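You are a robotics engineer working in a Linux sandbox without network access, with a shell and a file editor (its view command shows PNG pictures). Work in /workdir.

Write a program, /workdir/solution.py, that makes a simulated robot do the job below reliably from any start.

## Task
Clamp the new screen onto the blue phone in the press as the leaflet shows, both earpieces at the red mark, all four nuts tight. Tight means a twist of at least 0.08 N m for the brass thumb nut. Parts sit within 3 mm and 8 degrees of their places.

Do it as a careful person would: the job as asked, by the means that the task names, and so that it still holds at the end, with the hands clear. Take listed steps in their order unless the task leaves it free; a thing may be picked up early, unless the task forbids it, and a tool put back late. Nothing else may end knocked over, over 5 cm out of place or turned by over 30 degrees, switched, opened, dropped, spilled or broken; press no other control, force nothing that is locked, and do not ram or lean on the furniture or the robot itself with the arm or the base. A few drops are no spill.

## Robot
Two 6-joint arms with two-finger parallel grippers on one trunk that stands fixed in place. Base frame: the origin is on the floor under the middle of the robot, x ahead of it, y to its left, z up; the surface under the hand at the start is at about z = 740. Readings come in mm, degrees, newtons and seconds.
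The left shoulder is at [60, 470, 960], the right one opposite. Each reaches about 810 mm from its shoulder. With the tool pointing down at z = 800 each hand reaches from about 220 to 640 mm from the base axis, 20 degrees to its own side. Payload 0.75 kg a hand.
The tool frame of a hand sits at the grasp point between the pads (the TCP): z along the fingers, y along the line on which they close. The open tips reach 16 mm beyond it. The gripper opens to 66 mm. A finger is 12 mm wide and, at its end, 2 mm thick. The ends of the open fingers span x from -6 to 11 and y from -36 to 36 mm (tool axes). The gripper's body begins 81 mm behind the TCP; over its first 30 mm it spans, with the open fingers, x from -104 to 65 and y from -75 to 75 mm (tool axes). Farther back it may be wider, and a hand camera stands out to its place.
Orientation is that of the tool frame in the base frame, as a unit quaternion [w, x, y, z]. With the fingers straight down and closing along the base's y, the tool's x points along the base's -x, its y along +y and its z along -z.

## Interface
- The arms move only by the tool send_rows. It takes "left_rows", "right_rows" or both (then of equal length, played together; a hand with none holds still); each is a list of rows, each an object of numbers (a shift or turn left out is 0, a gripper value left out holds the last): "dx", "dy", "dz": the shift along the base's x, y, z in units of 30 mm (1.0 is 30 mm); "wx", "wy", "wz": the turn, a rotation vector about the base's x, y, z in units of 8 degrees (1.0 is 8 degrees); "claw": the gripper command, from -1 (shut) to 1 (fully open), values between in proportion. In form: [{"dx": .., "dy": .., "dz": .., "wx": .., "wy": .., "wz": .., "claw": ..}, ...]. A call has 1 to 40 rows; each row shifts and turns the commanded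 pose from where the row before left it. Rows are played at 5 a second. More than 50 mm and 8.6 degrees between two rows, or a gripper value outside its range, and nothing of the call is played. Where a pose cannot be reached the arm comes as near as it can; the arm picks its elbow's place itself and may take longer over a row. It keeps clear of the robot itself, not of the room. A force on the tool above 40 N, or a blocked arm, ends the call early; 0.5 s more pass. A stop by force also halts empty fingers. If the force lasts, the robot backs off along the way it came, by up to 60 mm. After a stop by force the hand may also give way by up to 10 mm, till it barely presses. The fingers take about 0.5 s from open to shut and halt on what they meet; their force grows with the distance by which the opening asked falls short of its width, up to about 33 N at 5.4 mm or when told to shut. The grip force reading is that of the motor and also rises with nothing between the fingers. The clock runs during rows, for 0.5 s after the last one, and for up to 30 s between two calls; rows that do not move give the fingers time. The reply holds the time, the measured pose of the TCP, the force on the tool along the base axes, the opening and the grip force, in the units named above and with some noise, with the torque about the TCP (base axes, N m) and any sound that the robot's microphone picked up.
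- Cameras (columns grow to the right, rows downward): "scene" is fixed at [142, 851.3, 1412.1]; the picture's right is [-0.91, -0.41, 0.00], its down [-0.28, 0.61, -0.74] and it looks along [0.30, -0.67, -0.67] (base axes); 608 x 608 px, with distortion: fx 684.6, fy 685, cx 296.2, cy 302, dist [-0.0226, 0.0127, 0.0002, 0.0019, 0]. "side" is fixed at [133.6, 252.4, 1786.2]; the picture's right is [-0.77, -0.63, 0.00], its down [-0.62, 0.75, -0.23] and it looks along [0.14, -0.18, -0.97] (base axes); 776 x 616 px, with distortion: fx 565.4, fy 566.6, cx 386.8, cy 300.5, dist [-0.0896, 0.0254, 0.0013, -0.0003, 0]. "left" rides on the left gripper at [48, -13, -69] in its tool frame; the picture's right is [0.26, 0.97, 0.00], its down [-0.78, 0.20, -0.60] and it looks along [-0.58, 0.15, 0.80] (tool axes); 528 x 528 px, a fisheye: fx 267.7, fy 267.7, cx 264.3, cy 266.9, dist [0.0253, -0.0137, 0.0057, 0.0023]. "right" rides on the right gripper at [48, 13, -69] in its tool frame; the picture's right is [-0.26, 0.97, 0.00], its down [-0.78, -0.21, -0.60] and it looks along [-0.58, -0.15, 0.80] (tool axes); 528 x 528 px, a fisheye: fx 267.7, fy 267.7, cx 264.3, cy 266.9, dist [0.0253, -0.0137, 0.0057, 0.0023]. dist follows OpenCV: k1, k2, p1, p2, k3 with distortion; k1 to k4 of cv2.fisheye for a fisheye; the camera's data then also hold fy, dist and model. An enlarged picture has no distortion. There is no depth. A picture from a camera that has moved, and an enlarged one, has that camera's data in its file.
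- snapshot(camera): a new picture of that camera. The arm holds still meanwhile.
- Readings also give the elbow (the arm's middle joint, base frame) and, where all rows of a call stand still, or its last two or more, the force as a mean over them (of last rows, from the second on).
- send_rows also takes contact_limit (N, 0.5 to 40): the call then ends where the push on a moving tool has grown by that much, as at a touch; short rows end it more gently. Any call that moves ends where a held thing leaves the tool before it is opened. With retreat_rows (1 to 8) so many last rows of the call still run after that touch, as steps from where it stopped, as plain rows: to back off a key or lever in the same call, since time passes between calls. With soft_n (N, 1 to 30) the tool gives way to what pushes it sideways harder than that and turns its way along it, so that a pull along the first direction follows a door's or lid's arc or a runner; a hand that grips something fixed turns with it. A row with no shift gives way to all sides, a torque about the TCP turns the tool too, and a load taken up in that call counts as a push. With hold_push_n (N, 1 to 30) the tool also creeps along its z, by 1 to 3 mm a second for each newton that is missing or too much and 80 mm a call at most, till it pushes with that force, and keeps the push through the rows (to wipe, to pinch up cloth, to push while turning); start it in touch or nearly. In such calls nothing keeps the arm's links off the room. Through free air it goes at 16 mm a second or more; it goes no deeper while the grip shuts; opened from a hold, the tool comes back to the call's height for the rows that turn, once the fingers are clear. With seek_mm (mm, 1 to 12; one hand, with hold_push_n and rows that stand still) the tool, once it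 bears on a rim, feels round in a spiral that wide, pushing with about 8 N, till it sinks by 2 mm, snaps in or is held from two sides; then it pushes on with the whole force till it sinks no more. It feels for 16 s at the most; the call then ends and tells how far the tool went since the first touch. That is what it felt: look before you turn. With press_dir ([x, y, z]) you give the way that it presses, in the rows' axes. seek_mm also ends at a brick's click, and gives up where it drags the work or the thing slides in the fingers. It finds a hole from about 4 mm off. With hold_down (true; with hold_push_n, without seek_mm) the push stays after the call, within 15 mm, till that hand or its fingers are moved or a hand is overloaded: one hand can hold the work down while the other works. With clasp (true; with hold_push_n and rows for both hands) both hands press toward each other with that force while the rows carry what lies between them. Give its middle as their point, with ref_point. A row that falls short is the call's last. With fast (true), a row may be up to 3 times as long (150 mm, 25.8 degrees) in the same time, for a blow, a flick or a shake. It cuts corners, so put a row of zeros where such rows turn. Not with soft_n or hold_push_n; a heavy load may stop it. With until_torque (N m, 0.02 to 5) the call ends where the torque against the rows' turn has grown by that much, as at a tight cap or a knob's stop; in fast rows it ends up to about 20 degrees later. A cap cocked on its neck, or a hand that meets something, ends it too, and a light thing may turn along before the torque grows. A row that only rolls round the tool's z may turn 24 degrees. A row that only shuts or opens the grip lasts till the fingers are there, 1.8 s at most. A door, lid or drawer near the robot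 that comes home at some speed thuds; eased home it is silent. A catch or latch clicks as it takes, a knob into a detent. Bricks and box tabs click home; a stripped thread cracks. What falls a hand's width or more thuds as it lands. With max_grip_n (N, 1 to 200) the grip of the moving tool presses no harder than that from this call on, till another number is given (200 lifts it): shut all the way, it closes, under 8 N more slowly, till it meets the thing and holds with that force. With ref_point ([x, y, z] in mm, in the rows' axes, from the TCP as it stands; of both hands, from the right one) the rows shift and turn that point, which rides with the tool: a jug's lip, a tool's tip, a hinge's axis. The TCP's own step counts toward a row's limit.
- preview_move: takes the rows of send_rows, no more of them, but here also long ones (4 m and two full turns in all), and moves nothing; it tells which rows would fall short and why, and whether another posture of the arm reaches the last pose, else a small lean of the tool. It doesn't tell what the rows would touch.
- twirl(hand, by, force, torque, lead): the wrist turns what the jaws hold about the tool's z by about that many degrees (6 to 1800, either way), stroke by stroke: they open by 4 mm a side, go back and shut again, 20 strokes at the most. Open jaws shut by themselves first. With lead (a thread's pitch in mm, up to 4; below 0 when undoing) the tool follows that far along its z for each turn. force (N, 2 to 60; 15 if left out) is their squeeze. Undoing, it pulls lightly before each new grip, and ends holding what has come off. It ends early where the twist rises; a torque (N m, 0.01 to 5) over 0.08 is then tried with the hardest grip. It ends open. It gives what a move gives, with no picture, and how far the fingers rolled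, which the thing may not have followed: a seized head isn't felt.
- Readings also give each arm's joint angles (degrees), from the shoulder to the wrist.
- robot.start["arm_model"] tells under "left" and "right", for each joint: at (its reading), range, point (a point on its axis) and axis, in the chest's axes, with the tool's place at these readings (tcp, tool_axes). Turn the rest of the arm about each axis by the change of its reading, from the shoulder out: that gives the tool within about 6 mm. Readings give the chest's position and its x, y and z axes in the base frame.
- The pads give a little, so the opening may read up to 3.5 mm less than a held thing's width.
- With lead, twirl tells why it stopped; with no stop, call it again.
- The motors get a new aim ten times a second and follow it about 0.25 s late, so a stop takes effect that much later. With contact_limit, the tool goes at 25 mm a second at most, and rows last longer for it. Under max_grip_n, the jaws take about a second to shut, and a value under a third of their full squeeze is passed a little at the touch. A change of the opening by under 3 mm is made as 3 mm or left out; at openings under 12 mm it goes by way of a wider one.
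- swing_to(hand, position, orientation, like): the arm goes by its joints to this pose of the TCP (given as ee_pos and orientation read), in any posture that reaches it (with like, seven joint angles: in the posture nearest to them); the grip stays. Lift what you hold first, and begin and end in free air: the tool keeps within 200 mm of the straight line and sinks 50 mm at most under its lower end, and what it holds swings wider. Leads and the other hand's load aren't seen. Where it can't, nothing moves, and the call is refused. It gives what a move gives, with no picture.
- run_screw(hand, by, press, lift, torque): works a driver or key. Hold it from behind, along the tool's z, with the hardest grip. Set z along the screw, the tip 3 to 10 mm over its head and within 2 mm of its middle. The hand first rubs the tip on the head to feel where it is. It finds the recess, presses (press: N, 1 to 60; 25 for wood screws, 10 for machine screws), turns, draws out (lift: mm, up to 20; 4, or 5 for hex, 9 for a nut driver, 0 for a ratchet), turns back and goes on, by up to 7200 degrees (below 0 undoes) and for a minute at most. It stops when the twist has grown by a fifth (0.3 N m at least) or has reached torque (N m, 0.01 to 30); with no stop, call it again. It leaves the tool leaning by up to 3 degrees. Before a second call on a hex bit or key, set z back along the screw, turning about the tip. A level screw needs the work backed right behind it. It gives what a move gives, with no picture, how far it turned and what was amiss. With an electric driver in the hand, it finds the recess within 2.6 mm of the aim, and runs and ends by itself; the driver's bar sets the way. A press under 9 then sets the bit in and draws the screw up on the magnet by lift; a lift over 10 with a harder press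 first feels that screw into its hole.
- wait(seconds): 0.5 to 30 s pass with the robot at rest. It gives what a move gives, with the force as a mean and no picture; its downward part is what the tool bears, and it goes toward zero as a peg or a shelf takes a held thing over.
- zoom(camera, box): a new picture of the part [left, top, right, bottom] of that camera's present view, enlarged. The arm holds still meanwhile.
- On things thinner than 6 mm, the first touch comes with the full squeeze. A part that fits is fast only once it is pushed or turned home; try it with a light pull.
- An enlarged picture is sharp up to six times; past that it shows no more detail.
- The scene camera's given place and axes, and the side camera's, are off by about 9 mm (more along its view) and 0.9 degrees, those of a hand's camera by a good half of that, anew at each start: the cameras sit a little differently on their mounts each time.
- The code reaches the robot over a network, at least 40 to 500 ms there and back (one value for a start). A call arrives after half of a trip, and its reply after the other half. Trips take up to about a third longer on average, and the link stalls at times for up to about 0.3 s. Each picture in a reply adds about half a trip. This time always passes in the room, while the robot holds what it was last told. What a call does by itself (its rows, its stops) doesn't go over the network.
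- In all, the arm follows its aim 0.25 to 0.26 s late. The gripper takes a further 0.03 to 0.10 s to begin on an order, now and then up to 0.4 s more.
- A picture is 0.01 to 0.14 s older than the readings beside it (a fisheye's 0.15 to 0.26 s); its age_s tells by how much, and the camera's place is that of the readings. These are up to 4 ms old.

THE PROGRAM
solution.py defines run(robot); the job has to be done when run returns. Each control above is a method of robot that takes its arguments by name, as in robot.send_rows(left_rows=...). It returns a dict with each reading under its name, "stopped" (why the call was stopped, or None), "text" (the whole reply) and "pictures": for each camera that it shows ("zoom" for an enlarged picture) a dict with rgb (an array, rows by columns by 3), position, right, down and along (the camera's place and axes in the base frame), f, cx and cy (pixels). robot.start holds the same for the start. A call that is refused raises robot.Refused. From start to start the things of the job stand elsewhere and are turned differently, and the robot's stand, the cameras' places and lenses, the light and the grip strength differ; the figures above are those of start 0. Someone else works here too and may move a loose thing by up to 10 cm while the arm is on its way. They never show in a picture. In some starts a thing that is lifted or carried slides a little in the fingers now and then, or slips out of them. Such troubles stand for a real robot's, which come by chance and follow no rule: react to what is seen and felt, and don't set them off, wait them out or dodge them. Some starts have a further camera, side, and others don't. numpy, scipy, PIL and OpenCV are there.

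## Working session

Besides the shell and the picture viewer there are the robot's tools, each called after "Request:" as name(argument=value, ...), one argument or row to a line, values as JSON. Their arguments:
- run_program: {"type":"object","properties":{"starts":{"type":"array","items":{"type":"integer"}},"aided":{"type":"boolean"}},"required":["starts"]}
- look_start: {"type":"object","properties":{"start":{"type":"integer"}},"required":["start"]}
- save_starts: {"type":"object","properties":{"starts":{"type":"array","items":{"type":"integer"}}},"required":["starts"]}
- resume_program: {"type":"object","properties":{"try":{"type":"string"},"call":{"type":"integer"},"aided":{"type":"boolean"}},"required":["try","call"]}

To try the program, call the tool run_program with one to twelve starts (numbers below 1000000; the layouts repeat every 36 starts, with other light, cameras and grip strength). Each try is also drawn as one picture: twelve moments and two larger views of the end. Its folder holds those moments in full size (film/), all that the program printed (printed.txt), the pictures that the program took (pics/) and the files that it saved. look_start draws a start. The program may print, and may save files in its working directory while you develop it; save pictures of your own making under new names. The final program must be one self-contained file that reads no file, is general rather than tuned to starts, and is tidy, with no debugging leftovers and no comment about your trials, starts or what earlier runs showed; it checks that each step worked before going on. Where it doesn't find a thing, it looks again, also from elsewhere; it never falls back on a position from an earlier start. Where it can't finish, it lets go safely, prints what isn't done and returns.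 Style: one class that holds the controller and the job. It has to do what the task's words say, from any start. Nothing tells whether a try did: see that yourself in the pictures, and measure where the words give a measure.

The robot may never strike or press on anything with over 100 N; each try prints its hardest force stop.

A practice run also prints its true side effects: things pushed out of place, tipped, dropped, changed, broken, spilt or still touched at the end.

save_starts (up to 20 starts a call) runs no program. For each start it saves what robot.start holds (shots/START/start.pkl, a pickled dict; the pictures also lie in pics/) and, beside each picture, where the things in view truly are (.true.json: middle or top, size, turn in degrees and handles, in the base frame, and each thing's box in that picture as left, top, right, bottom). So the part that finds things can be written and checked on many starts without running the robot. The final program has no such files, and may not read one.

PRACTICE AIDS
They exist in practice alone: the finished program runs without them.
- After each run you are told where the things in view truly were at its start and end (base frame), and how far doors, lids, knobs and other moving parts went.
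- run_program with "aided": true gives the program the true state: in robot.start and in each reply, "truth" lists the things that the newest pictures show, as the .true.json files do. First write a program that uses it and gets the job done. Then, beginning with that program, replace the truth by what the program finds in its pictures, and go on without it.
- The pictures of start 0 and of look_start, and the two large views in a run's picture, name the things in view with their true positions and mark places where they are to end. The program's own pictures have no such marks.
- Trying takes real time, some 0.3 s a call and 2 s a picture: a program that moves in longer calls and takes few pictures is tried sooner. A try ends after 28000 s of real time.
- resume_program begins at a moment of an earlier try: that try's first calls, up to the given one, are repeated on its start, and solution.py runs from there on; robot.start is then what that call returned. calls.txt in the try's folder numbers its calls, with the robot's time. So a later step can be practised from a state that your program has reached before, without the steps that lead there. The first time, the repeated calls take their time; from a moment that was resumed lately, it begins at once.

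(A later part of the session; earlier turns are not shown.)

```bash
cd /workdir; cat src/b_control.py src/e_plan.py
```

```text
class ScreenJob:
    """Controls the two arms and does the job."""

    def __init__(self, robot):
        self.robot = robot
        self.now = robot.start
        self.hands = [Record(side=side, aim=None, slack=np.zeros(6), friction=FRICTION.copy(), offsets=np.zeros(6),
                             mount=MOUNT[side], lens=None, cast=None, held=None, hold=None, origin=None)
                      for side in SIDE]
        self.things = []
        self.trays = []
        self.bare = np.zeros(GRID.shape[:2], bool)
        self.press = Record(kind=PRESS, pose=level(0, 0, PRESS_TOP))
        self.stands = []
        self.sightings = []

    # ------------------------------------------------------------------ moving

    def joints(self, hand):
        """The true joint angles, from the readings of the joints and of the tool."""
        coarse = np.array(self.now[hand.side + '_joint angles'])[[0, 1, 3, 4, 5, 6]]
        read = shift(*self.now[hand.side + '_ee_pos'])
        read[:3, :3] = Rotation.from_quat(np.roll(self.now[hand.side + '_orientation'], -1)).as_matrix()
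        pose, rates = chain(hand.side, coarse)
        finer = np.linalg.lstsq(np.vstack([rates, 1.2 * np.eye(6)]), np.r_[gap(pose, read), np.zeros(6)], rcond=None)
        return coarse + finer[0] + hand.offsets

    def tool(self, hand):
        return chain(hand.side, self.joints(hand))[0]

    def opening(self, hand):
        return self.now[hand.side + '_width']

    def reaches(self, hand, pose, spare=0.0):
        """Whether a pose lies within the joints' ranges and keeps the hand off the robot's cross beam."""
        joints = joints_for(hand.side, pose) - hand.offsets
        if (joints < LOWEST + spare).any() or (joints > HIGHEST - spare / 4).any():
            return False
        if pose[0, 3] > BEAM_FRONT + 160:
            return True
        x, _, z = carry(chain(hand.side, joints)[0], hand_points(WIDEST)).T
        return not ((x < BEAM_FRONT + spare) & (z < BEAM_TOP + spare)).any()

    @staticmethod
    def aim_for(hand, joints, ways=0.0, urge=0.0):
        """The aim that carries the arm at these joint angles, and moves each joint its way against friction."""
        upper, fore = np.sin(np.radians([joints[1] + 11, joints[1] + joints[2]]))
        sag = np.array([0, -0.62 * (upper + fore), -0.55 * fore, 0, 0, 0])
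        return joints - hand.offsets + sag + hand.slack + (hand.friction + 0.55 * np.abs(sag) + urge) * ways

    def sync(self, hand):
        """Tell the arm its aim outright, in free air: rows only shift it, and it drifts under load."""
        aim = self.aim_for(hand, self.joints(hand)) if hand.aim is None else hand.aim
        pose = chain(hand.side, aim)[0]
        try:
            self.now = self.robot.swing_to(
                hand=hand.side, position=pose[:3, 3].tolist(), like=np.insert(aim, 2, 0).tolist(),
                orientation=np.roll(Rotation.from_matrix(pose[:3, :3]).as_quat(), 1).tolist())
        except self.robot.Refused:
            pass
        hand.aim = aim

    def play(self, hand, rows, **options):
        for first in range(0, len(rows), 40):
            self.now = self.robot.send_rows(**{hand.side + '_rows': rows[first:first + 40]}, **options)
            if self.now['stopped']:
                hand.aim = self.joints(hand) - hand.offsets
                raise Trouble(f"the {hand.side} arm was stopped: {self.now['stopped']}")

    def rows_to(self, hand, aim, speed):
        """Rows that take the wrist straight to a new aim."""
        start, end = chain(hand.side, hand.aim)[0], chain(hand.side, aim)[0]
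        swing = np.degrees(np.arccos(min(1, start[:3, 2] @ end[:3, 2])))
        count = 1 + int(max(np.linalg.norm(end[:3, 3] - start[:3, 3]) / speed, swing / 8))
        while True:
            poses = [start]
            for share in np.arange(1, count) / count:
                axis = unit(start[:3, 2] + share * (end[:3, 2] - start[:3, 2]))
                wrist = (1 - share) * carry(start, [0, 0, -HAND]) + share * carry(end, [0, 0, -HAND])
                joints = joints_for(hand.side, shift(*wrist + HAND * axis) @ pointing(axis))
                joints[5] = hand.aim[5] + share * (aim[5] - hand.aim[5])
                poses.append(chain(hand.side, joints)[0])
            steps = np.array([gap(a, b) for a, b in zip(poses, poses[1:] + [end])])
            excess = max(np.linalg.norm(steps[:, :3], axis=1).max() / 48, np.linalg.norm(steps[:, 3:], axis=1).max() / 8.4)
            if excess <= 1:
                break
            count = max(count + 1, int(count * excess))
            if count > 200:
                raise Trouble(f'the {hand.side} arm finds no smooth way')
        hand.aim = aim
        return [dict(zip(('dx', 'dy', 'dz', 'wx', 'wy', 'wz'), (step / [30, 30, 30, 8, 8, 8]).tolist()))
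                for step in steps]

    def drive(self, hand, waypoints, speed, free=True, still=0, urge=0.0):
        """Move through joint angles. A joint that is not free keeps its aim, so that friction holds it."""
        rows, last = [], self.joints(hand)
        for joints in waypoints:
            for stage in (joints,) if rows else (last, joints):
                aim = self.aim_for(hand, stage, np.clip((joints - last) / 0.03, -1, 1), urge)
                rows += self.rows_to(hand, np.where(free, aim, hand.aim), speed)
            last = joints
        self.play(hand, rows + [{}] * still)

    def go(self, hand, *poses, speed=25, still=0, touching=False):
        """Move through poses; from a move in free air, learn how far each joint falls short."""
        if not all(self.reaches(hand, pose, -4) for pose in poses):
            raise Trouble(f'the {hand.side} arm does not reach')
        waypoints = [self.joints(hand)] + [joints_for(hand.side, pose) for pose in poses]
        self.drive(hand, waypoints[1:], speed, still=still)
        if not touching:
            step = waypoints[-1] - waypoints[-2]
            short = (np.abs(step) > 0.8) * np.clip(waypoints[-1] - self.joints(hand), -0.7, 0.7)
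            hand.slack += 0.2 * short
            hand.friction += 0.1 * short * np.sign(step)

    def rates(self, hand, point):
        """How fast each joint shifts and turns the frame point on the tool."""
        pose, rates = chain(hand.side, self.joints(hand))
        rates[:3] += np.radians(np.cross(rates[3:].T, pose[:3, :3] @ point[:3, 3])).T
        return rates

    def settle(self, hand, goal, point, across=1.0, up=1.5, yaw=0.8, lean=1.2, tries=12):
        """Bring the frame point on the tool within these limits of goal, by as few joints as will do."""
        limits, urge = np.array([across, across, up, lean, lean, yaw]), np.zeros(6)
        for _ in range(tries):
            joints, rates = self.joints(hand), self.rates(hand, point) / limits[:, None]
            miss = gap(self.tool(hand) @ point, goal) / limits
            if np.abs(miss).max() < 1:
                return
            for free in JOINT_SETS:
                step = np.zeros(6)
                step[free] = np.linalg.lstsq(rates[:, free], miss, rcond=None)[0]
                if np.abs(miss - rates @ step).max() < 0.7:
                    break
            self.drive(hand, [joints + step], 10, free, urge=urge)
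            stuck = (self.joints(hand) - joints) * np.sign(step) < 0.4 * np.abs(step)
            urge = np.where(free, (urge + 0.1) * stuck, urge)

    def ease(self, hand, point, *steps, speed=3):
        """Shift the aim of the frame point on the tool step by step, with shoulder and wrist alone.

        The arm is soft, so that what a step cannot go becomes a light push.
        """
        rates, rows = self.rates(hand, point), []
        for step in steps:
            change = np.zeros(6)
            change[[1, 3, 4, 5]] = np.linalg.solve(rates[np.ix_([0, 1, 2, 5], [1, 3, 4, 5])], np.r_[step, 0])
            rows += self.rows_to(hand, hand.aim + change, speed)
        self.play(hand, rows)

    def lower(self, hand, point, depth):
        """Go straight down from rest, with shoulder and wrist alone."""
        step = np.zeros(6)
        step[[1, 3, 4]] = np.linalg.solve(self.rates(hand, point)[:3, [1, 3, 4]], [0, 0, -depth])
        self.drive(hand, [self.joints(hand) + step], 3, np.abs(step) > 0.15)

    def roll(self, hand, angle, still=0, **options):
        """Turn the tool about its own axis, clockwise as seen from above; return the twist against it."""
        count, axis = int(abs(angle) / 23) + 1, chain(hand.side, hand.aim)[0][:3, 2]
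        hand.aim = hand.aim + [0, 0, 0, 0, 0, SIDE[hand.side] * angle]
        row = dict(zip(('wx', 'wy', 'wz'), (axis * angle / count / 8).tolist()))
        self.play(hand, [row] * count + [{}] * still, **options)
        return -np.sign(angle) * axis @ self.now[hand.side + '_moment']

    def relax(self, hand):
        """Stop pushing."""
        self.drive(hand, [self.joints(hand)], 25)

    def travel(self, hand, pose, still=0):
        """Go up, across above everything on the table, and down to a pose."""
        def raised(low):
            return shift(z=max(0, height - low[2, 3])) @ low

        self.sync(hand)
        here = self.tool(hand)
        height = PRESS_TOP + POST_TOP + TIP + 22
        if hand.held:
            height += 15 + 60 * np.sin(np.radians(max(tilt(here @ DOWN), tilt(pose @ DOWN))))
        route = [self.within_reach(hand, raised(here)), self.within_reach(hand, raised(pose)), pose]
        self.go(hand, *route, speed=25 if hand.held else 40, still=still)

    def within_reach(self, hand, pose):
        """The pose, leaned away from the shoulder about the TCP as far as the arm needs."""
        out = unit((pose[:3, 3] - SHOULDER[hand.side]) * [1, 1, 0])
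        for lean in range(0, 61, 2):
            leaned = pose.copy()
            leaned[:3, :3] = turn(*lean * np.cross(out, [0, 0, 1]))[:3, :3] @ pose[:3, :3]
            if self.reaches(hand, leaned):
                return leaned
        return pose

    def park(self, hand):
        home = shift(280, -400 * SIDE[hand.side], 960) @ DOWN
        if apart(self.tool(hand), home) > 30:
            self.travel(hand, home)

    def call_on(self, hand):
        """Get the other hand out of the way."""
        self.park(self.hands[hand is self.hands[0]])

    def set_jaws(self, hand, opening):
        self.play(hand, [{'claw': min(1.0, 2 * opening / WIDEST - 1)}] * 2)

    def shut_jaws(self, hand, force):
        self.play(hand, [{'claw': -1.0}] * 3, max_grip_n=force)

    # ------------------------------------------------------------------ planning

    def table(self):
        """The cells of the grid that are known to be table."""
        known = np.uint8(self.bare | covered([self.press, *self.trays, *self.things], 15))
        known = cv2.morphologyEx(known, cv2.MORPH_CLOSE, np.ones((3, 3)))
        return cv2.morphologyEx(known, cv2.MORPH_OPEN, np.ones((7, 7))) > 0

    def clearance(self, thing, pose, grip):
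        """How far the hand, open for a thing at this pose, stays from all that stands round it."""
        points, room = carry(pose @ grip, hand_points(min(WIDEST, thing.kind.width + 14))), 9.0
        points[:, 2] = np.maximum(points[:, 2], pose[2, 3] + 6)
        for other in [self.press, *self.trays, *self.things]:
            if other is not thing and apart(other.pose, pose) < 220:
                local = carry(inv(other.pose), points)
                for body in other.kind.shape:
                    near = local[((local > body.points.min(0) - 9) & (local < body.points.max(0) + 9)).all(1)]
                    if body.opaque and len(near):
                        room = min(room, (near @ body.planes[:, :3].T + body.planes[:, 3]).max(1).min())
        return room

    def holds(self, thing, pose, ways=None, lifting=False):
        """The cost of each way, a hand and a grip, in which a thing can be lifted from a pose or laid there."""
        costs = {}
        for n, k in product((0, 1), range(len(thing.kind.grips))) if ways is None else ways:
            hand, grip = self.hands[n], thing.kind.grips[k]
            held = pose if lifting else shift(z=max(0, -grip.tips)) @ pose
            if held[2, 3] + grip.tips > TABLE - 2 and all(self.reaches(hand, shift(z=z) @ held @ grip.pose, 5) for z in (0, 50)):
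                room, joints = self.clearance(thing, held, grip.pose), joints_for(hand.side, held @ grip.pose)
                strain = max(0, 45 - joints[2]) + max(0, 35 - joints[4]) + max(0, abs(joints[5]) - 140) / 3
                if room > 1:
                    costs[n, k] = grip.cost + 5 * max(0, 6 - room) + strain
        return costs

    def stopovers(self, thing, onward, keep_off=np.False_):
        """Moves that lay a thing on the table, where it can be taken up again in one of the onward ways."""
        def varied(costs):
            best = {(n, thing.kind.grips[k].style): (n, k) for n, k in sorted(costs, key=costs.get, reverse=True)}
            return {way: costs[way] for way in best.values()}

        first, onward = varied(self.holds(thing, thing.pose, lifting=True)), varied(onward)
        one_arm = {n for n, _ in first} & {n for n, _ in onward}
        free = self.table() & ~covered([self.press, *self.trays, *(t for t in self.things if t is not thing)]) & ~keep_off
        spots = GRID[::3, ::3][(free & (GRID[..., 0] < self.stands[0][0, 3]))[::3, ::3]]
        distances = np.linalg.norm(spots[:, :2] - (thing.pose[:2, 3] if one_arm else (150, 0)), axis=1)
        moves = []
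        for k, yaw in product(np.argsort(distances), range(0, 360, 30 if thing.kind.symmetry else 360)):
            pose = level(*spots[k], yaw)
            if free[footprint(thing.kind, pose, 12)].all():
                later = [cost + onward[way] for way, cost in self.holds(thing, pose, onward, lifting=True).items()]
                moves += [Record(thing=thing, way=way, goal=pose, slot=None,
                                 cost=40 + cost + first[way] + min(later) + (distances[k] - distances.min()) / 20)
                          for way, cost in (self.holds(thing, pose, first) if later else {}).items()]
            if len(moves) > 300:
                break
        return moves

    def in_the_way(self, area):
        return [thing for thing in self.things if thing.slot is None and (footprint(thing.kind, thing.pose) & area).any()]

    def moves_out_of(self, area):
        """Moves that take a loose thing out of an area of the table."""
        for thing in self.in_the_way(area):
            moves = self.stopovers(thing, upright(thing.kind), cv2.dilate(np.uint8(area), np.ones((9, 9))) > 0)
            if moves:
                return moves
        return []

    def make_room(self, thing, onward):
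        """Moves that clear a place for a thing's stopover."""
        everything = self.things
        self.things = [other for other in everything if other is thing or other.slot is not None or other.kind in FLATS]
        areas = [footprint(thing.kind, move.goal, 35) for move in self.stopovers(thing, onward)]
        self.things = everything
        return self.moves_out_of(min(areas, key=lambda area: len(self.in_the_way(area)))) if areas else []

    def free_slots(self, kind):
        taken = [thing.slot for thing in self.things if thing.kind is kind and thing.slot is not None]
        return [slot for place in places(kind) for slot in place if all(apart(slot, other) > 20 for other in taken)]

    def plan(self, kind):
        """The best next move for getting one more thing of a kind into the press."""
        slots = self.free_slots(kind)
        loose = [thing for thing in self.things if thing.kind is kind and thing.slot is None]
        ends = [self.holds(loose[0], self.press.pose @ slot, upright(kind) if kind is NUT else None) for slot in slots]
        onward = {way: min(end.get(way, 999) for end in ends) for way in set().union(*ends)}
        moves = []
        for thing in loose:
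            starts = self.holds(thing, thing.pose, onward, lifting=True)
            choice = len({n for n, _ in starts})
            moves += [Record(thing=thing, way=way, slot=slot, cost=starts[way] + end[way] + 10 * choice)
                      for slot, end in zip(slots, ends) for way in starts.keys() & end]
        for search_for in (self.stopovers, self.make_room):
            for thing in loose:
                if onward and min((move.cost for move in moves), default=999) > (85 if search_for == self.stopovers else 900):
                    moves += search_for(thing, onward)
        if not moves:
            raise Trouble(f'there is no way to get the {kind.name} into the press')
        return min(moves, key=lambda move: move.cost)

    def awkwardness(self, pose):
        """How badly the arms would have to stretch, for the nuts and the flat parts, with the press at a pose."""
        def stretch(point, shoulder):
            return np.hypot(*(point - shoulder)[:2]) - 570

        cost = 0.0
        for post in carry(pose, layers((POST * CORNERS, 0))):
            beyond = min(stretch(post, shoulder) for shoulder in SHOULDER.values())
            cost += 0.5 * max(0, beyond) + 3 * max(0, beyond - 12)
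        for thing in self.things:
            if thing.kind in (PHONE, SCREEN) and thing.slot is None:
                wrist = carry(pose, [(36 if thing.kind is PHONE else 64) * -np.sign(pose[0, 0]), 0, 0])
                cost += np.interp(stretch(wrist, SHOULDER['left' if thing.pose[1, 3] > pose[1, 3] else 'right']),
                                  [0, 12, 28, 200], [0, 5, 40, 70])
        return cost

    def displacement(self, pose):
        """How badly the press at a pose is out of its own place."""
        return 3 * max(0, apart(pose, self.stands[0]) - 30) + 3 * max(0, abs(wrap(heading(pose) - heading(self.stands[0]))) - 18)

    def plan_pulls(self, handles, badness):
        """The series of pulls at these things that lessens the badness of the press's pose at the least cost."""
        room = CELL * cv2.distanceTransform(np.uint8(self.table() & ~covered(self.trays)), cv2.DIST_L2, 3)
        rim, hitches = layers((np.vstack([rect(88, 68), rect(88, 23), rect(30, 68)]), 0)), {}
        for thing in handles:
            for grip in thing.kind.grips:
                local = inv(self.press.pose) @ thing.pose
                if abs(grip.lean) < 25 and self.clearance(thing, thing.pose, grip.pose) > 2:
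                    hitches.setdefault(tuple(carry(local, grip.point) * [1, 1, 0]), []).append((thing, grip, local @ grip.pose))

        def crowding(pose):
            cells = np.clip(np.rint((carry(pose, rim) - GRID[0, 0])[:, :2] / CELL).astype(int), 0, np.array(room.shape) - 1)
            return 2 * np.maximum(0, 12 - room[tuple(cells.T)]).sum() + max(0, abs(wrap(heading(pose) - heading(self.stands[0]))) - 15)

        def manned(option):
            ways = sorted(product(self.hands, hitches[option.hitch]), 
                          key=lambda way: way[1][1].cost + 40 * abs((option.path[0] @ way[1][2])[:2, 0] @ option.way))
            for hand, (thing, grip, tool) in ways:
                if all(self.reaches(hand, shift(z=z) @ pose @ tool, 15) for pose in option.path[::len(option.path) - 1] for z in (0, 50)):
                    option.pulls = option.pulls + [Record(hand=hand, thing=thing, grip=grip, path=option.path)]
                    return True
            return False

        best = Record(pulls=[], path=[self.press.pose], spent=0.0, cost=badness(self.press.pose))
        beam = [best]
        for _ in range(4):
            options = []
            for before, hitch, way, length in product(beam, hitches, disc(1, count=16), (20, 40, 65)):
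                path = tow(before.path[-1], np.array(hitch), length * way)
                spent = before.spent + 8 + length / 30 + max(0, max(map(crowding, path[1::2] + path[-1:])) - crowding(path[0]))
                options.append(Record(pulls=before.pulls, hitch=hitch, way=way, path=path, spent=spent, cost=spent + badness(path[-1])))
            beam = list(islice(filter(manned, sorted(options, key=lambda option: option.cost)), 10))
            best = min([best, *beam], key=lambda option: option.cost)
        return best.pulls
```

```bash
cd /workdir; cat src/c_look.py src/d_find.py
```

```text
    # ------------------------------------------------------------------ looking

    def camera(self, hand):
        return self.tool(hand) @ hand.mount

    def look(self, hand):
        pic = self.robot.snapshot(camera=hand.side)['pictures'][hand.side]
        if hand.cast is None:
            hand.lens, hand.cast = pic, colour_cast(pic)
        return balance(pic, hand.cast)

    def close_up(self, hand, points, margin=10):
        """An enlarged picture of the region round these points."""
        pixels = project(hand.lens, carry(inv(self.camera(hand)), points))
        size = hand.lens['rgb'].shape[0]
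        low, high = np.clip(pixels.min(0), 0, size), np.clip(pixels.max(0), 0, size)
        half = np.clip((high - low).max() / 2 + margin, 45, 190)
        middle = np.clip((low + high) / 2, half, size - half)
        frame = [int(v) for v in (*(middle - half), *(middle + half))]
        return balance(self.robot.zoom(camera=hand.side, box=frame)['pictures']['zoom'], hand.cast)

    def measure(self, hand, pics, shape, guess, spread, others=(), **options):
        """Fit a shape near a pose in the base frame; place is where it is found."""
        camera = self.camera(hand)
        others = [([solid(layers(*finger(self.opening(hand), sign))) for sign in (-1, 1)], inv(hand.mount)),
                  *((other.kind.shape, inv(camera) @ other.pose) for other in others)]
        seen = fit(pics, shape, inv(camera) @ guess, spread, others, **options)
        seen.place = camera @ seen.pose
        return seen

    def viewpoints(self, hand, point, distances, leans):
        """Poses of the tool, clear of all on the table, from which its camera has a free sight of a point."""
        for distance, lean, yaw in product(distances, leans, range(-180, 180, 30)):
            for toward in np.radians(np.arange(0, 360, 45) if lean else [0]):
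                direction = np.cos(toward), np.sin(toward), -1 / np.tan(np.radians(max(lean, 1e-6)))
                pose = shift(*point) @ pointing(np.array(direction), yaw) @ shift(*-MOUNT[hand.side][:3, 3] - distance * SIGHT)
                if pose[2, 3] > PRESS_TOP + 90 and 200 < pose[0, 3] < point[0] + 30 and self.reaches(hand, pose, 8):
                    yield pose

    def view(self, hand, spot, distance=270, yaw=0):
        """Point the hand's camera at a spot on the table, as steeply as the arm can; tell whether it can."""
        for lean in (0, 14, 28, 40):
            views = list(self.viewpoints(hand, (*spot, TABLE), [distance], [lean]))
            if views:
                self.travel(hand, min(views, key=lambda pose: np.linalg.norm(gap(pose, turn(z=yaw) @ DOWN)[3:])), still=2)
                return True
        return False

    # ------------------------------------------------------------------ calibrating

    def load(self, pose):
        """The things in the press, if that stands at this pose."""
        return [Record(kind=thing.kind, pose=pose @ thing.slot) for thing in self.things if thing.slot is not None]

    def sight_press(self, hand, error):
        """Measure the press, which may be off by error, and keep the sighting for the calibration."""
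        pic = self.look(hand)
        guesses = self.stands[-1:] + [guess for _, guess in search(pic, self.camera(hand), PRESS, PRESS_TOP, 3.5)]
        spans = [span for span in SPANS if span <= error]
        fits = [self.measure(hand, [pic], PRESS.shape, guess, np.array([3, 3, 3, 1, 1, 1]) * error / 3,
                             self.load(guess), spans=spans) for guess in guesses]
        best = max(fits, key=lambda seen: seen.hits, default=None)
        if best is None or best.share < 0.55 or best.hits < 60:
            return False
        if not self.stands or self.things:
            self.note_press(best.place)
        blur = np.linalg.inv(best.info) + np.diag(np.square([0.2, 0.2, 0.25, 0.15, 0.15, 0.08]))
        self.sightings.append(Record(hand=hand, joints=self.joints(hand) - hand.offsets, pose=best.pose,
                                     weight=np.linalg.cholesky(np.linalg.inv(blur)).T, stand=len(self.stands) - 1))
        self.calibrate()
        return True

    def note_press(self, place):
        """Give the press a new stand if it is seen well away from its last one."""
        place = level(*place[:2, 3], PRESS_TOP, heading(place))
        if not self.stands or np.abs(gap(place, self.stands[-1]) / [4, 4, 1, 1, 1, 2.5]).max() > 1:
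            self.stands.append(place)
            self.calibrate()

    def calibrate(self):
        """Fit the joints' offsets, the cameras' mounts and each stand of the press to all sightings."""
        def misses(values):
            arms, stands = values[:24].reshape(2, 12), values[24:].reshape(-1, 3)
            rows = [(arms / [1.5, 1, 1, 3, 3, 3, 4, 4, 10, 0.5, 0.5, 0.5]).ravel() / 1.5, (values[24:] - start[24:]) / 50]
            for seen in self.sightings:
                side, arm, (x, y, yaw) = seen.hand.side, arms[self.hands.index(seen.hand)], stands[seen.stand]
                camera = chain(side, seen.joints + arm[:6])[0] @ MOUNT[side] @ untwist(arm[6:])
                rows.append(seen.weight @ twist(inv(camera @ seen.pose) @ level(x, y, PRESS_TOP, yaw)))
            return np.concatenate(rows)

        start = np.concatenate([np.r_[hand.offsets, twist(inv(MOUNT[hand.side]) @ hand.mount)] for hand in self.hands]
                               + [(*stand[:2, 3], heading(stand)) for stand in self.stands])
        values = least_squares(misses, start, loss='soft_l1', f_scale=2, max_nfev=12, ftol=1e-4).x
        for hand, arm in zip(self.hands, values[:24].reshape(2, 12)):
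            hand.offsets, hand.mount = arm[:6], MOUNT[hand.side] @ untwist(arm[6:])
        self.stands = [level(x, y, PRESS_TOP, yaw) for x, y, yaw in values[24:].reshape(-1, 3)]
        self.press.pose = self.stands[-1]
        for thing in self.things:
            if thing.slot is not None:
                thing.pose = self.press.pose @ thing.slot

    def find_press(self, hand):
        spots = [stand[:2, 3] for stand in self.stands[-1:]] + [(460, 60), (460, -60), (380, 160), (380, -160), (560, 0)]
        if not any(self.view(hand, spot) and self.sight_press(hand, 15) for spot in spots):
            raise Trouble(f'the {hand.side} camera does not find the press')

    def study_press(self, hand, count):
        """Find the press, and sight it from postures that are as unlike each other as can be."""
        self.find_press(hand)
        views = list(self.viewpoints(hand, self.press.pose[:3, 3], (200, 260), (0, 14, 28)))
        postures = np.array([joints_for(hand.side, pose) for pose in views]) * POSTURE
        tried = [self.joints(hand) * POSTURE]
        for _ in range(3 * count):
            k = np.linalg.norm(postures[:, None] - tried, axis=2).min(1).argmax()
            tried.append(postures[k])
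            if self.reaches(hand, views[k]):
                self.travel(hand, views[k], still=2)
                count -= self.sight_press(hand, 12 if len(tried) < 5 else 6)
            if not count:
                return
        raise Trouble(f'the {hand.side} camera does not see the press well enough')

    # ------------------------------------------------------------------ finding

    def missing(self):
        return [kind for kind in PARTS if sum(thing.kind is kind for thing in self.things) < kind.count]

    def scan(self, spot, yaw):
        """Look at a spot; note where the table is bare, and return what may be the missing parts."""
        hand = self.hands[int(spot[1] < 0)]
        self.call_on(hand)
        if not self.view(hand, spot, yaw=yaw):
            return []
        pic, camera, found = self.look(hand), self.camera(hand), []
        near = np.linalg.norm(GRID - camera[:3, 3], axis=2) < 400
        self.bare |= near & coloured(top_view(pic, camera, GRID), BARE)
        for kind in self.missing():
            for rest in (TABLE, RAIL_TOP, RAIL_TOP + 25) if self.trays else (kind.rest,):
                for score, guess in search(pic, camera, kind, rest, 2 if kind in FLATS else 1.5):
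                    piled = bool(self.trays) and (footprint(kind, guess) & covered([self.press, *self.trays])).any()
                    if piled or rest == (TABLE if self.trays else kind.rest):
                        spread = [3, 3, 10, 8, 8, 4] if piled else [3, 3, 1.5, 0.5, 0.5, 4]
                        seen = self.measure(hand, [pic], kind.shape, guess, spread, spans=SPANS[3 - 2 * piled:])
                        pose = seen.place if piled else level(*seen.place[:2, 3], rest, heading(seen.place))
                        found.append(Record(kind=kind, pose=pose, merit=score * seen.share, slot=None, eye=camera[:3, 3]))
        return found

    def is_new(self, thing):
        """Whether a find is none of the known things; only a part that has fallen lies on others."""
        if not self.trays:
            return (footprint(thing.kind, thing.pose) & covered([self.press, *self.things])).sum() <= 5
        sight = unit(thing.pose[:3, 3] - thing.eye)
        return thing.pose[2, 3] > TABLE - 4 and all(
            np.linalg.norm(np.cross(other.pose[:3, 3] - thing.eye, sight)) > 14
            for other in self.things if other.slot is None or other.kind not in FLATS)

    def find_parts(self, last_seen=None):
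        """Look for the missing parts, first where one was last seen, then all round the press."""
        x, y, _ = self.stands[0][:3, 3]
        around = [(max(270, x + dx), y + dy) for dx, dy in
                  ((-150, 110), (-150, 310), (50, 310), (50, 110), (50, -110), (50, -310), (-150, -310), (-150, -110))]
        rounds = [] if last_seen is None else [([last_seen[:2, 3]], yaw) for yaw in (0, 80, -80)]
        found = []
        for spots, yaw in rounds + [(sorted(around, key=lambda spot: spot[1] < 0), yaw) for yaw in (0, 60, -60)]:
            found += [thing for spot in spots for thing in self.scan(spot, yaw)]
            for thing in sorted(found, key=lambda thing: (PARTS.index(thing.kind), -thing.merit)):
                if thing.merit > 0.55 and thing.kind in self.missing()[:1] and self.is_new(thing):
                    self.things.append(thing)
            if not self.missing():
                self.trays = self.trays or [Record(kind=TRAY, pose=thing.pose) for thing in self.things
                                            if thing.kind in FLATS]
                return
        raise Trouble(f'a {self.missing()[0].name} is not to be found')
```

```bash
cd /workdir; cat src/f_handle.py src/g_job.py
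```

```text
    # ------------------------------------------------------------------ handling

    def neighbours(self, thing, pose):
        """The things that may hide a part of one at this pose."""
        return [other for other in [self.press, *self.things] if other is not thing
                and apart(other.pose, pose) < (45 if {other.kind.name, thing.kind.name} <= {STOP.name, NUT.name} else 110)]

    def picture_of(self, hand, kind, pose, margin):
        if kind is STOP or kind is NUT:
            return self.close_up(hand, carry(pose, np.vstack([body.points for body in kind.shape])), margin)
        return self.look(hand)

    def locate(self, hand, thing, error=5.0):
        """Look for a thing near where it is believed to lie; tell whether it is there."""
        pic, askew = self.picture_of(hand, thing.kind, thing.pose, 10 + 2 * error), tilt(thing.pose) > 0.01
        seen = self.measure(hand, [pic], thing.kind.shape, thing.pose, [error, error, *([6, 6, 6] if askew else [1, 0.4, 0.4]), error],
                            self.neighbours(thing, thing.pose), spans=[span for span in SPANS if span <= error])
        if seen.share > 0.5:
            thing.pose = seen.place if tilt(seen.place) > 3 else level(*seen.place[:3, 3], heading(seen.place))
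        return seen.share > 0.5

    def held_at(self, hand):
        return self.tool(hand) @ hand.hold

    def check_hold(self, hand, error=2.0):
        """Measure how the held thing sits in the fingers."""
        kind, guess = hand.held.kind, self.held_at(hand)
        pic, fits = self.picture_of(hand, kind, guess, 30), []
        for doubt in error, 9:
            lean = 0.7 if kind is NUT and not fits else 1.5 * doubt
            spread = [doubt, 1.5, doubt, 1, lean, 1] if kind in FLATS else [doubt, doubt, doubt, lean, lean, doubt]
            fits.append(self.measure(hand, [pic], kind.shape, guess, spread, spans=[s for s in SPANS if s <= 1.5 * doubt]))
            if fits[0].share > 0.75:
                break
        seen = fits[-1] if fits[-1].share > fits[0].share + 0.15 else fits[0]
        if seen.share < (0.25 if kind is PLATE else 0.5) or self.opening(hand) < kind.width - 4:
            raise Trouble(f'the {kind.name} has slipped')
        hand.hold = hand.mount @ seen.pose
        hand.held.pose = self.held_at(hand)

    def straddle(self, hand, thing, grip):
        """Find a thing from close above, and bring the open fingers down round it."""
        kind = thing.kind
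        self.call_on(hand)
        self.set_jaws(hand, WIDEST)
        self.travel(hand, shift(z=40) @ thing.pose @ grip.pose, still=2)
        if not self.locate(hand, thing):
            raise Trouble(f'the {kind.name} is not where it was')
        if kind.width + 14 < WIDEST:
            self.set_jaws(hand, kind.width + 14)
        goal = thing.pose @ grip.pose
        above = shift(z=kind.height + 4 - grip.tips) @ goal
        self.go(hand, above)
        self.settle(hand, above @ TIPS, TIPS, across=1.5, up=3, yaw=1.5, lean=1.5, tries=5)
        self.go(hand, goal, speed=10)
        self.settle(hand, goal @ TIPS, TIPS, across=1.0, up=1.2, yaw=0.8, tries=6)
        if kind.height - grip.tips < 4:
            self.lower(hand, TIPS, 2.5)

    def grasp(self, hand, kind):
        self.shut_jaws(hand, 14 if kind in (GREEN_PAD, BEZEL, SCREEN, YELLOW_PAD) else 200)
        if abs(self.opening(hand) - kind.width + 1) > 3:
            raise Trouble(f'the fingers have missed the {kind.name}')

    def pick(self, hand, thing, grip):
        self.straddle(hand, thing, grip)
        self.grasp(hand, thing.kind)
        hand.held, hand.origin = thing, self.tool(hand)
        hold = inv(hand.origin @ TIPS) @ thing.pose
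        hand.hold = TIPS @ turn(x=np.degrees(np.arctan(hold[1, 2] / hold[2, 2]))) @ hold
        self.go(hand, shift(z=35) @ hand.origin, speed=10, still=2)
        self.check_hold(hand, 3)

    def steer(self, hand, *poses, speed=4):
        """Move the held thing through these poses, also where it touches."""
        self.go(hand, *(pose @ inv(hand.hold) for pose in poses), speed=speed, touching=True)

    def let_go(self, hand):
        """Open the fingers a little, and rise straight up."""
        self.set_jaws(hand, self.opening(hand) + 10)
        hand.held = None
        self.go(hand, self.within_reach(hand, shift(z=50) @ self.tool(hand)), speed=15, still=2)

    def set_down(self, hand, tool):
        """Leave the held thing where the tool is at this pose."""
        self.travel(hand, shift(z=20) @ tool)
        self.go(hand, tool, speed=5, touching=True)
        thing, pose = hand.held, self.held_at(hand)
        self.let_go(hand)
        return thing, pose

    def overhang(self, hand):
        """How far the fingertips reach below the held thing."""
        return max(0.0, -(inv(hand.hold) @ TIPS)[2, 3])

    def height(self, hand, slot):
        return self.held_at(hand)[2, 3] - slot[2, 3]

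    def wiggle(self, hand, radius, sink=0.0):
        """Let the aim of the held thing circle and sink."""
        arc = np.linspace(0, 4 * np.pi, 13)
        path = np.c_[radius * np.sin(arc / 4) * np.cos(arc), radius * np.sin(arc / 4) * np.sin(arc), -sink * arc / arc[-1]]
        self.ease(hand, hand.hold, *np.diff(path, axis=0), speed=5)

    def slip_on(self, hand, slot, entry):
        """Lower the held thing over the pegs or posts whose tips stand entry above its slot."""
        sunk, loose = max(entry - 4, 1.4), 1 if hand.held.kind is NUT else 2
        for attempt in range(8):
            above = shift(*0.2 * attempt * np.array([np.cos(2.4 * attempt), np.sin(2.4 * attempt)]), entry + 3.5) @ slot
            self.go(hand, shift(z=8) @ above @ inv(hand.hold), above @ inv(hand.hold), speed=6)
            self.settle(hand, above, hand.hold, 0.6, 1.5, 0.5 if hand.held.kind.symmetry else 9)
            self.lower(hand, hand.hold, self.height(hand, slot) - entry + min(8, entry + 1))
            if self.height(hand, slot) > sunk:
                self.ease(hand, hand.hold, (*gap(self.held_at(hand), slot)[:2], 0))
                self.wiggle(hand, 2 + loose / 2, 2)
            if self.height(hand, slot) < sunk:
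                self.wiggle(hand, 1, self.height(hand, slot) + loose)
            self.check_hold(hand)
            held = self.held_at(hand)
            if self.height(hand, slot) < sunk and apart(held, slot) < 1.7 * loose and tilt(held) < 4.5 * loose:
                return
        raise Trouble(f'the {hand.held.kind.name} does not go on')

    def lay_in(self, hand, slot):
        """Dip one long edge of the held part between the stops, slide it to them, lower it and level it."""
        inward, side = np.sign(carry(inv(slot), SHOULDER[hand.side])[:2])
        rim, edge = self.press.pose[2, 3] + STOP.height - slot[2, 3], shift(y=29 * side)
        dip, bottom = min(4, rim), rim - self.overhang(hand)

        def dipped(y, depth, roll):
            return slot @ shift(0.3 * inward, side * y, rim - depth) @ turn(x=-side * roll) @ inv(edge)

        self.go(hand, *(dipped(19, depth, 12) @ inv(hand.hold) for depth in (-20, -6)), speed=8)
        self.settle(hand, dipped(19, -6, 12) @ edge, hand.hold @ edge, 0.8, 2, 0.5)
        self.steer(hand, dipped(19, dip, 12), *(dipped(30.5, dip, roll) for roll in (12, 8, 5)))
        self.settle(hand, dipped(30, dip, 5) @ edge, hand.hold @ edge, 0.5, 1.5, 0.5, tries=8)
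        depth = np.clip(bottom, dip, 12)
        self.lower(hand, hand.hold, depth - dip)
        self.steer(hand, dipped(29.5, depth, 0), dipped(29, bottom + 0.5, 0), speed=3)
        for _ in range(5):
            self.check_hold(hand)
            corners = carry(inv(slot) @ self.held_at(hand), layers((rect(60, 27), 0)))
            if corners[:, 2].max() < max(1.2, min(rim - 2, self.overhang(hand) + 5)):
                return
            self.ease(hand, hand.hold, (*gap(self.held_at(hand), slot)[:2], 0))
            self.wiggle(hand, 2.5, 1)
        raise Trouble(f'the {hand.held.kind.name} does not go between the stops')

    def wound(self, hand):
        """How far the wrist is rolled clockwise."""
        return SIDE[hand.side] * hand.aim[5]

    def spin(self, hand, nut):
        """Give a gripped nut that is still far from its seat a whole stroke at once."""
        left = nut.slot[2, 3] - THREAD_END - PITCH * STROKE / 180
        try:
            self.roll(hand, STROKE - self.wound(hand), until_torque=0.05)
        except Trouble:
            left = PITCH
        nut.slot = level(*nut.slot[:2, 3], THREAD_END + left)

    def knurl(self, hand, nut):
        """The angle at which the teeth of the gripped nut stand in the fingers."""
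        pic = self.picture_of(hand, NUT, nut.pose, 15)
        seen = self.measure(hand, [pic], NUT.shape, nut.pose, [2, 2, 1, 0.5, 0.5, 1], spans=SPANS[4:])
        centred = inv(hand.mount) @ shift(*(hand.mount @ seen.pose)[:3, 3]) @ DOWN
        rings = [layers((disc(radius, count=360), NUT.height)) for radius in (10.3, 11.3, 11.6, 11.9)]
        colours = sample(pic['image'], project(pic, carry(centred, rings)))
        notches = np.linalg.norm(colours[1:] - colours[0], axis=2).sum(0)
        return np.angle(np.fft.rfft(notches)[TEETH], deg=True) / TEETH

    def wrench(self, hand, nut, friction):
        """Turn the gripped nut in steps; it is tight once it resists and stays behind the hardest grip."""
        twists, step, angle = [], 4, self.knurl(hand, nut)
        while self.wound(hand) < STROKE - 8 and self.opening(hand) > NUT.width - 2.5:
            felt = self.roll(hand, step, still=1) - friction
            before, angle = angle, self.knurl(hand, nut)
            slipped = abs(wrap(angle - before, 360 / TEETH)) > 1.8
            self.log_step(hand, step, felt, wrap(angle - before, 360 / TEETH))
            twists, step = (twists + [felt], 4) if slipped else ([], 15)
            if len(twists) >= 3 and np.mean(twists[-3:]) > TIGHT:
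                return True
        return False

    def run_down(self, hand, nut):
        """Screw the straddled nut down till it is tight; the back strokes show the wrist's own friction."""
        friction, foot = [], shift(z=TIP + 3)
        for _ in range(12):
            friction.append(self.roll(hand, -STROKE - self.wound(hand)))
            if not self.locate(hand, nut, 3):
                raise Trouble('the nut is not on its post')
            self.settle(hand, shift(*gap(self.tool(hand) @ foot, nut.pose)[:3]) @ self.tool(hand) @ foot, foot, 0.8, 1.5, 5, 2, 4)
            self.grasp(hand, NUT)
            if nut.slot[2, 3] > THREAD_END + 1.3 * PITCH:
                self.spin(hand, nut)
            elif self.wrench(hand, nut, np.median(friction)) and nut.pose[2, 3] < PRESS_TOP + THREAD_END + 3.5:
                return
            self.relax(hand)
            self.set_jaws(hand, NUT.width + 14)
        raise Trouble('the nut does not get tight')

    def pull(self, hand, path):
        """Drag the press, which the hand grips, along a path; the aims lead by what the load takes."""
        start, slack, done = self.tool(hand), hand.slack.copy(), 0
        tools = [shift(z=2.5) @ pose @ inv(path[0]) @ start for pose in path]
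        step, last = (tools[-1] - tools[0])[:3, 3] / (len(path) - 1), len(path) - 1
        try:
            for ahead in range(1, 3 * last + 12):
                goal = tools[int(np.clip(min(done + 1.8, 1 + ahead / 2), 1, last))]
                hand.slack += [1.3, 0.6, 0.6, 0.6, 0.6, 0] * (joints_for(hand.side, goal) - self.joints(hand))
                self.go(hand, goal, speed=10, touching=True)
                done = (self.tool(hand) - start)[:3, 3] @ step / (step @ step)
                if done > last - 0.4:
                    break
        finally:
            hand.slack = slack
            self.relax(hand)
            self.stands.append(path[int(np.clip(done + 0.5, 0, last))])


    # ------------------------------------------------------------------ the job

    def aim_at(self, hand, slot):
        """Where a slot is as seen from close by, so that the arm's errors cancel."""
        others, pic = self.load(self.press.pose) + [hand.held] * bool(hand.held), self.look(hand)
        near, far = (self.measure(hand, [pic], PRESS.shape, self.press.pose, [error, error, 1.5, 0.5, 0.5, error / 3],
                                  others, spans=[span for span in SPANS if span <= error]) for error in (4, 9))
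        seen = far if far.share > near.share + 0.15 else near
        if seen.share < 0.35:
            raise Trouble('the press is not where it was')
        self.note_press(seen.place)
        return level(*seen.place[:3, 3], heading(seen.place)) @ slot

    def insert(self, hand, slot):
        """Put the held thing into its slot in the press, and see that it stays there."""
        thing, kind = hand.held, hand.held.kind
        entry = (PEG_TOP if kind is STOP else STOP.height + 12 if kind in FLATS else POST_TOP) - slot[2, 3]
        self.travel(hand, self.press.pose @ shift(z=entry + 14) @ slot @ inv(hand.hold), still=2)
        self.check_hold(hand, 4)
        goal = self.aim_at(hand, slot)
        if self.clearance(thing, self.press.pose @ shift(z=self.overhang(hand)) @ slot, inv(hand.hold)) < -1:
            raise Trouble(f'the {kind.name} sits askew in the fingers')
        if kind in FLATS:
            self.lay_in(hand, goal)
        else:
            self.slip_on(hand, goal, entry)
        self.let_go(hand)
        if not self.sits_in(hand, thing, slot, goal):
            raise Trouble(f'the {kind.name} is not in its place')

    def sits_in(self, hand, thing, slot, goal):
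        """Tell whether a thing is seen in a slot, which lies at goal as this camera sees it; if so, note it."""
        before, thing.pose = thing.pose, goal
        if self.locate(hand, thing) and apart(thing.pose, goal) < 2.5 and thing.pose[2, 3] < goal[2, 3] + 3:
            thing.slot, before = slot, self.press.pose @ slot
        thing.pose = before
        return thing.slot is not None

    def carry_out(self, move):
        hand, thing = self.hands[move.way[0]], move.thing
        self.pick(hand, thing, thing.kind.grips[move.way[1]])
        if move.slot is None:
            self.set_down(hand, shift(z=self.overhang(hand)) @ move.goal @ inv(hand.hold))
            thing.pose = move.goal
        else:
            self.insert(hand, move.slot)

    def get_clear(self, hand):
        """Put back what the hand still holds, or else just let go."""
        self.relax(hand)
        if hand.held and self.opening(hand) > hand.held.kind.width - 4:
            self.set_down(hand, shift(z=2) @ hand.origin)
        else:
            self.let_go(hand)

    def recover(self, hand, thing):
        """Get clear after trouble, and find the press and the thing again."""
        held = hand.held
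        self.get_clear(hand)
        last_seen = self.tool(hand) if held else thing.pose
        self.set_jaws(hand, WIDEST)
        self.find_press(hand)
        if thing is not self.press:
            self.things.remove(thing)
            self.find_parts(last_seen)
            found = self.things[-1]
            for slot in self.free_slots(found.kind):
                miss = twist(inv(self.press.pose @ slot) @ found.pose) / [2.5, 2.5, 3, 3, 3, 4]
                if found.slot is None and (np.abs(miss[:2]).max() < 5 if found.kind is NUT else np.abs(miss).max() < 1):
                    self.find_press(hand)
                    self.sits_in(hand, found, thing.slot if thing.slot is not None and apart(thing.slot, slot) < 1 else slot,
                                 self.aim_at(hand, slot))

    def attempt(self, hand, thing, step, *arguments):
        """Take a step in which a hand works on a thing; tell whether it has worked."""
        try:
            step(*arguments)
            return True
        except Trouble as trouble:
            print(f'{trouble}; looking again')
            self.recover(hand, thing)
            return False

    def make(self, move):
        self.attempt(self.hands[move.way[0]], move.thing, self.carry_out, move)

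    def all_of(self, kind):
        return [thing for thing in self.things if thing.kind is kind]

    def fit_all(self, kind):
        """Get all things of a kind into the press."""
        for _ in range(10 * kind.count):
            if all(thing.slot is not None for thing in self.all_of(kind)):
                return
            self.make(self.plan(kind))
        raise Trouble(f'the {kind.name} cannot be fitted')

    def tighten(self, hand, nut, grip):
        self.straddle(hand, nut, grip)
        self.run_down(hand, nut)
        self.relax(hand)
        self.let_go(hand)
        nut.slot = level(*nut.slot[:2, 3], THREAD_END)
        nut.pose = self.press.pose @ nut.slot

    def loose_nuts(self):
        return [nut for nut in self.all_of(NUT) if nut.slot[2, 3] > THREAD_END]

    def tighten_all(self):
        for attempt in range(10):
            self.fit_all(NUT)
            if not self.loose_nuts():
                return
            nut = self.loose_nuts()[attempt % len(self.loose_nuts())]
            costs = self.holds(nut, nut.pose, upright(NUT))
            if costs:
                n, k = min(costs, key=costs.get)
                self.attempt(self.hands[n], nut, self.tighten, self.hands[n], nut, NUT.grips[k])
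        raise Trouble('not all nuts are tight')

    def tug(self, pull):
        self.straddle(pull.hand, pull.thing, pull.grip)
        self.grasp(pull.hand, pull.thing.kind)
        self.pull(pull.hand, pull.path)
        self.let_go(pull.hand)
        self.find_press(pull.hand)

    def shift_press(self, handles, badness):
        """Pull the press by these handles till its place is good enough, clearing its way first."""
        for _ in range(16):
            pulls = self.plan_pulls(handles, badness)
            if not pulls:
                return
            area = np.any([footprint(PRESS, pose, 15) for pull in pulls for pose in pull.path[1:]], axis=0)
            moves = self.moves_out_of(area)
            if moves:
                self.make(min(moves, key=lambda move: move.cost))
            else:
                self.attempt(pulls[0].hand, self.press, self.tug, pulls[0])

    def prepare(self):
        """Calibrate both arms on the press, find the parts, and bring the press within reach."""
        for hand in self.hands:
            self.sync(hand)
        for hand in reversed(self.hands):
            self.call_on(hand)
            self.study_press(hand, 6)
        self.find_parts()
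        self.shift_press([self.press], self.awkwardness)

    def steps(self):
        return [('finding the press and the parts', self.prepare),
                *((f'fitting the {kind.name}' + 's' * (kind.count > 1), partial(self.fit_all, kind))
                  for kind in (STOP, *FLATS, BAR, NUT)),
                ('tightening the nuts', self.tighten_all),
                ('putting the press back', lambda: self.shift_press(self.all_of(BAR), self.displacement))]

    def work(self):
        steps = self.steps()
        try:
            while steps:
                steps[0][1]()
                steps.pop(0)
            print('The screen is clamped onto the phone, and all four nuts are tight.')
        except (Trouble, self.robot.Refused) as trouble:
            print(f"Stopped because {trouble}. Not done: {', '.join(name for name, _ in steps)}.")
        for hand in self.hands:
            with suppress(Trouble, self.robot.Refused):
                if hand.held or self.tool(hand)[2, 3] < PRESS_TOP + POST_TOP + TIP + 10:
                    self.get_clear(hand)
                self.park(hand)


def run(robot):
    ScreenJob(robot).work()
```

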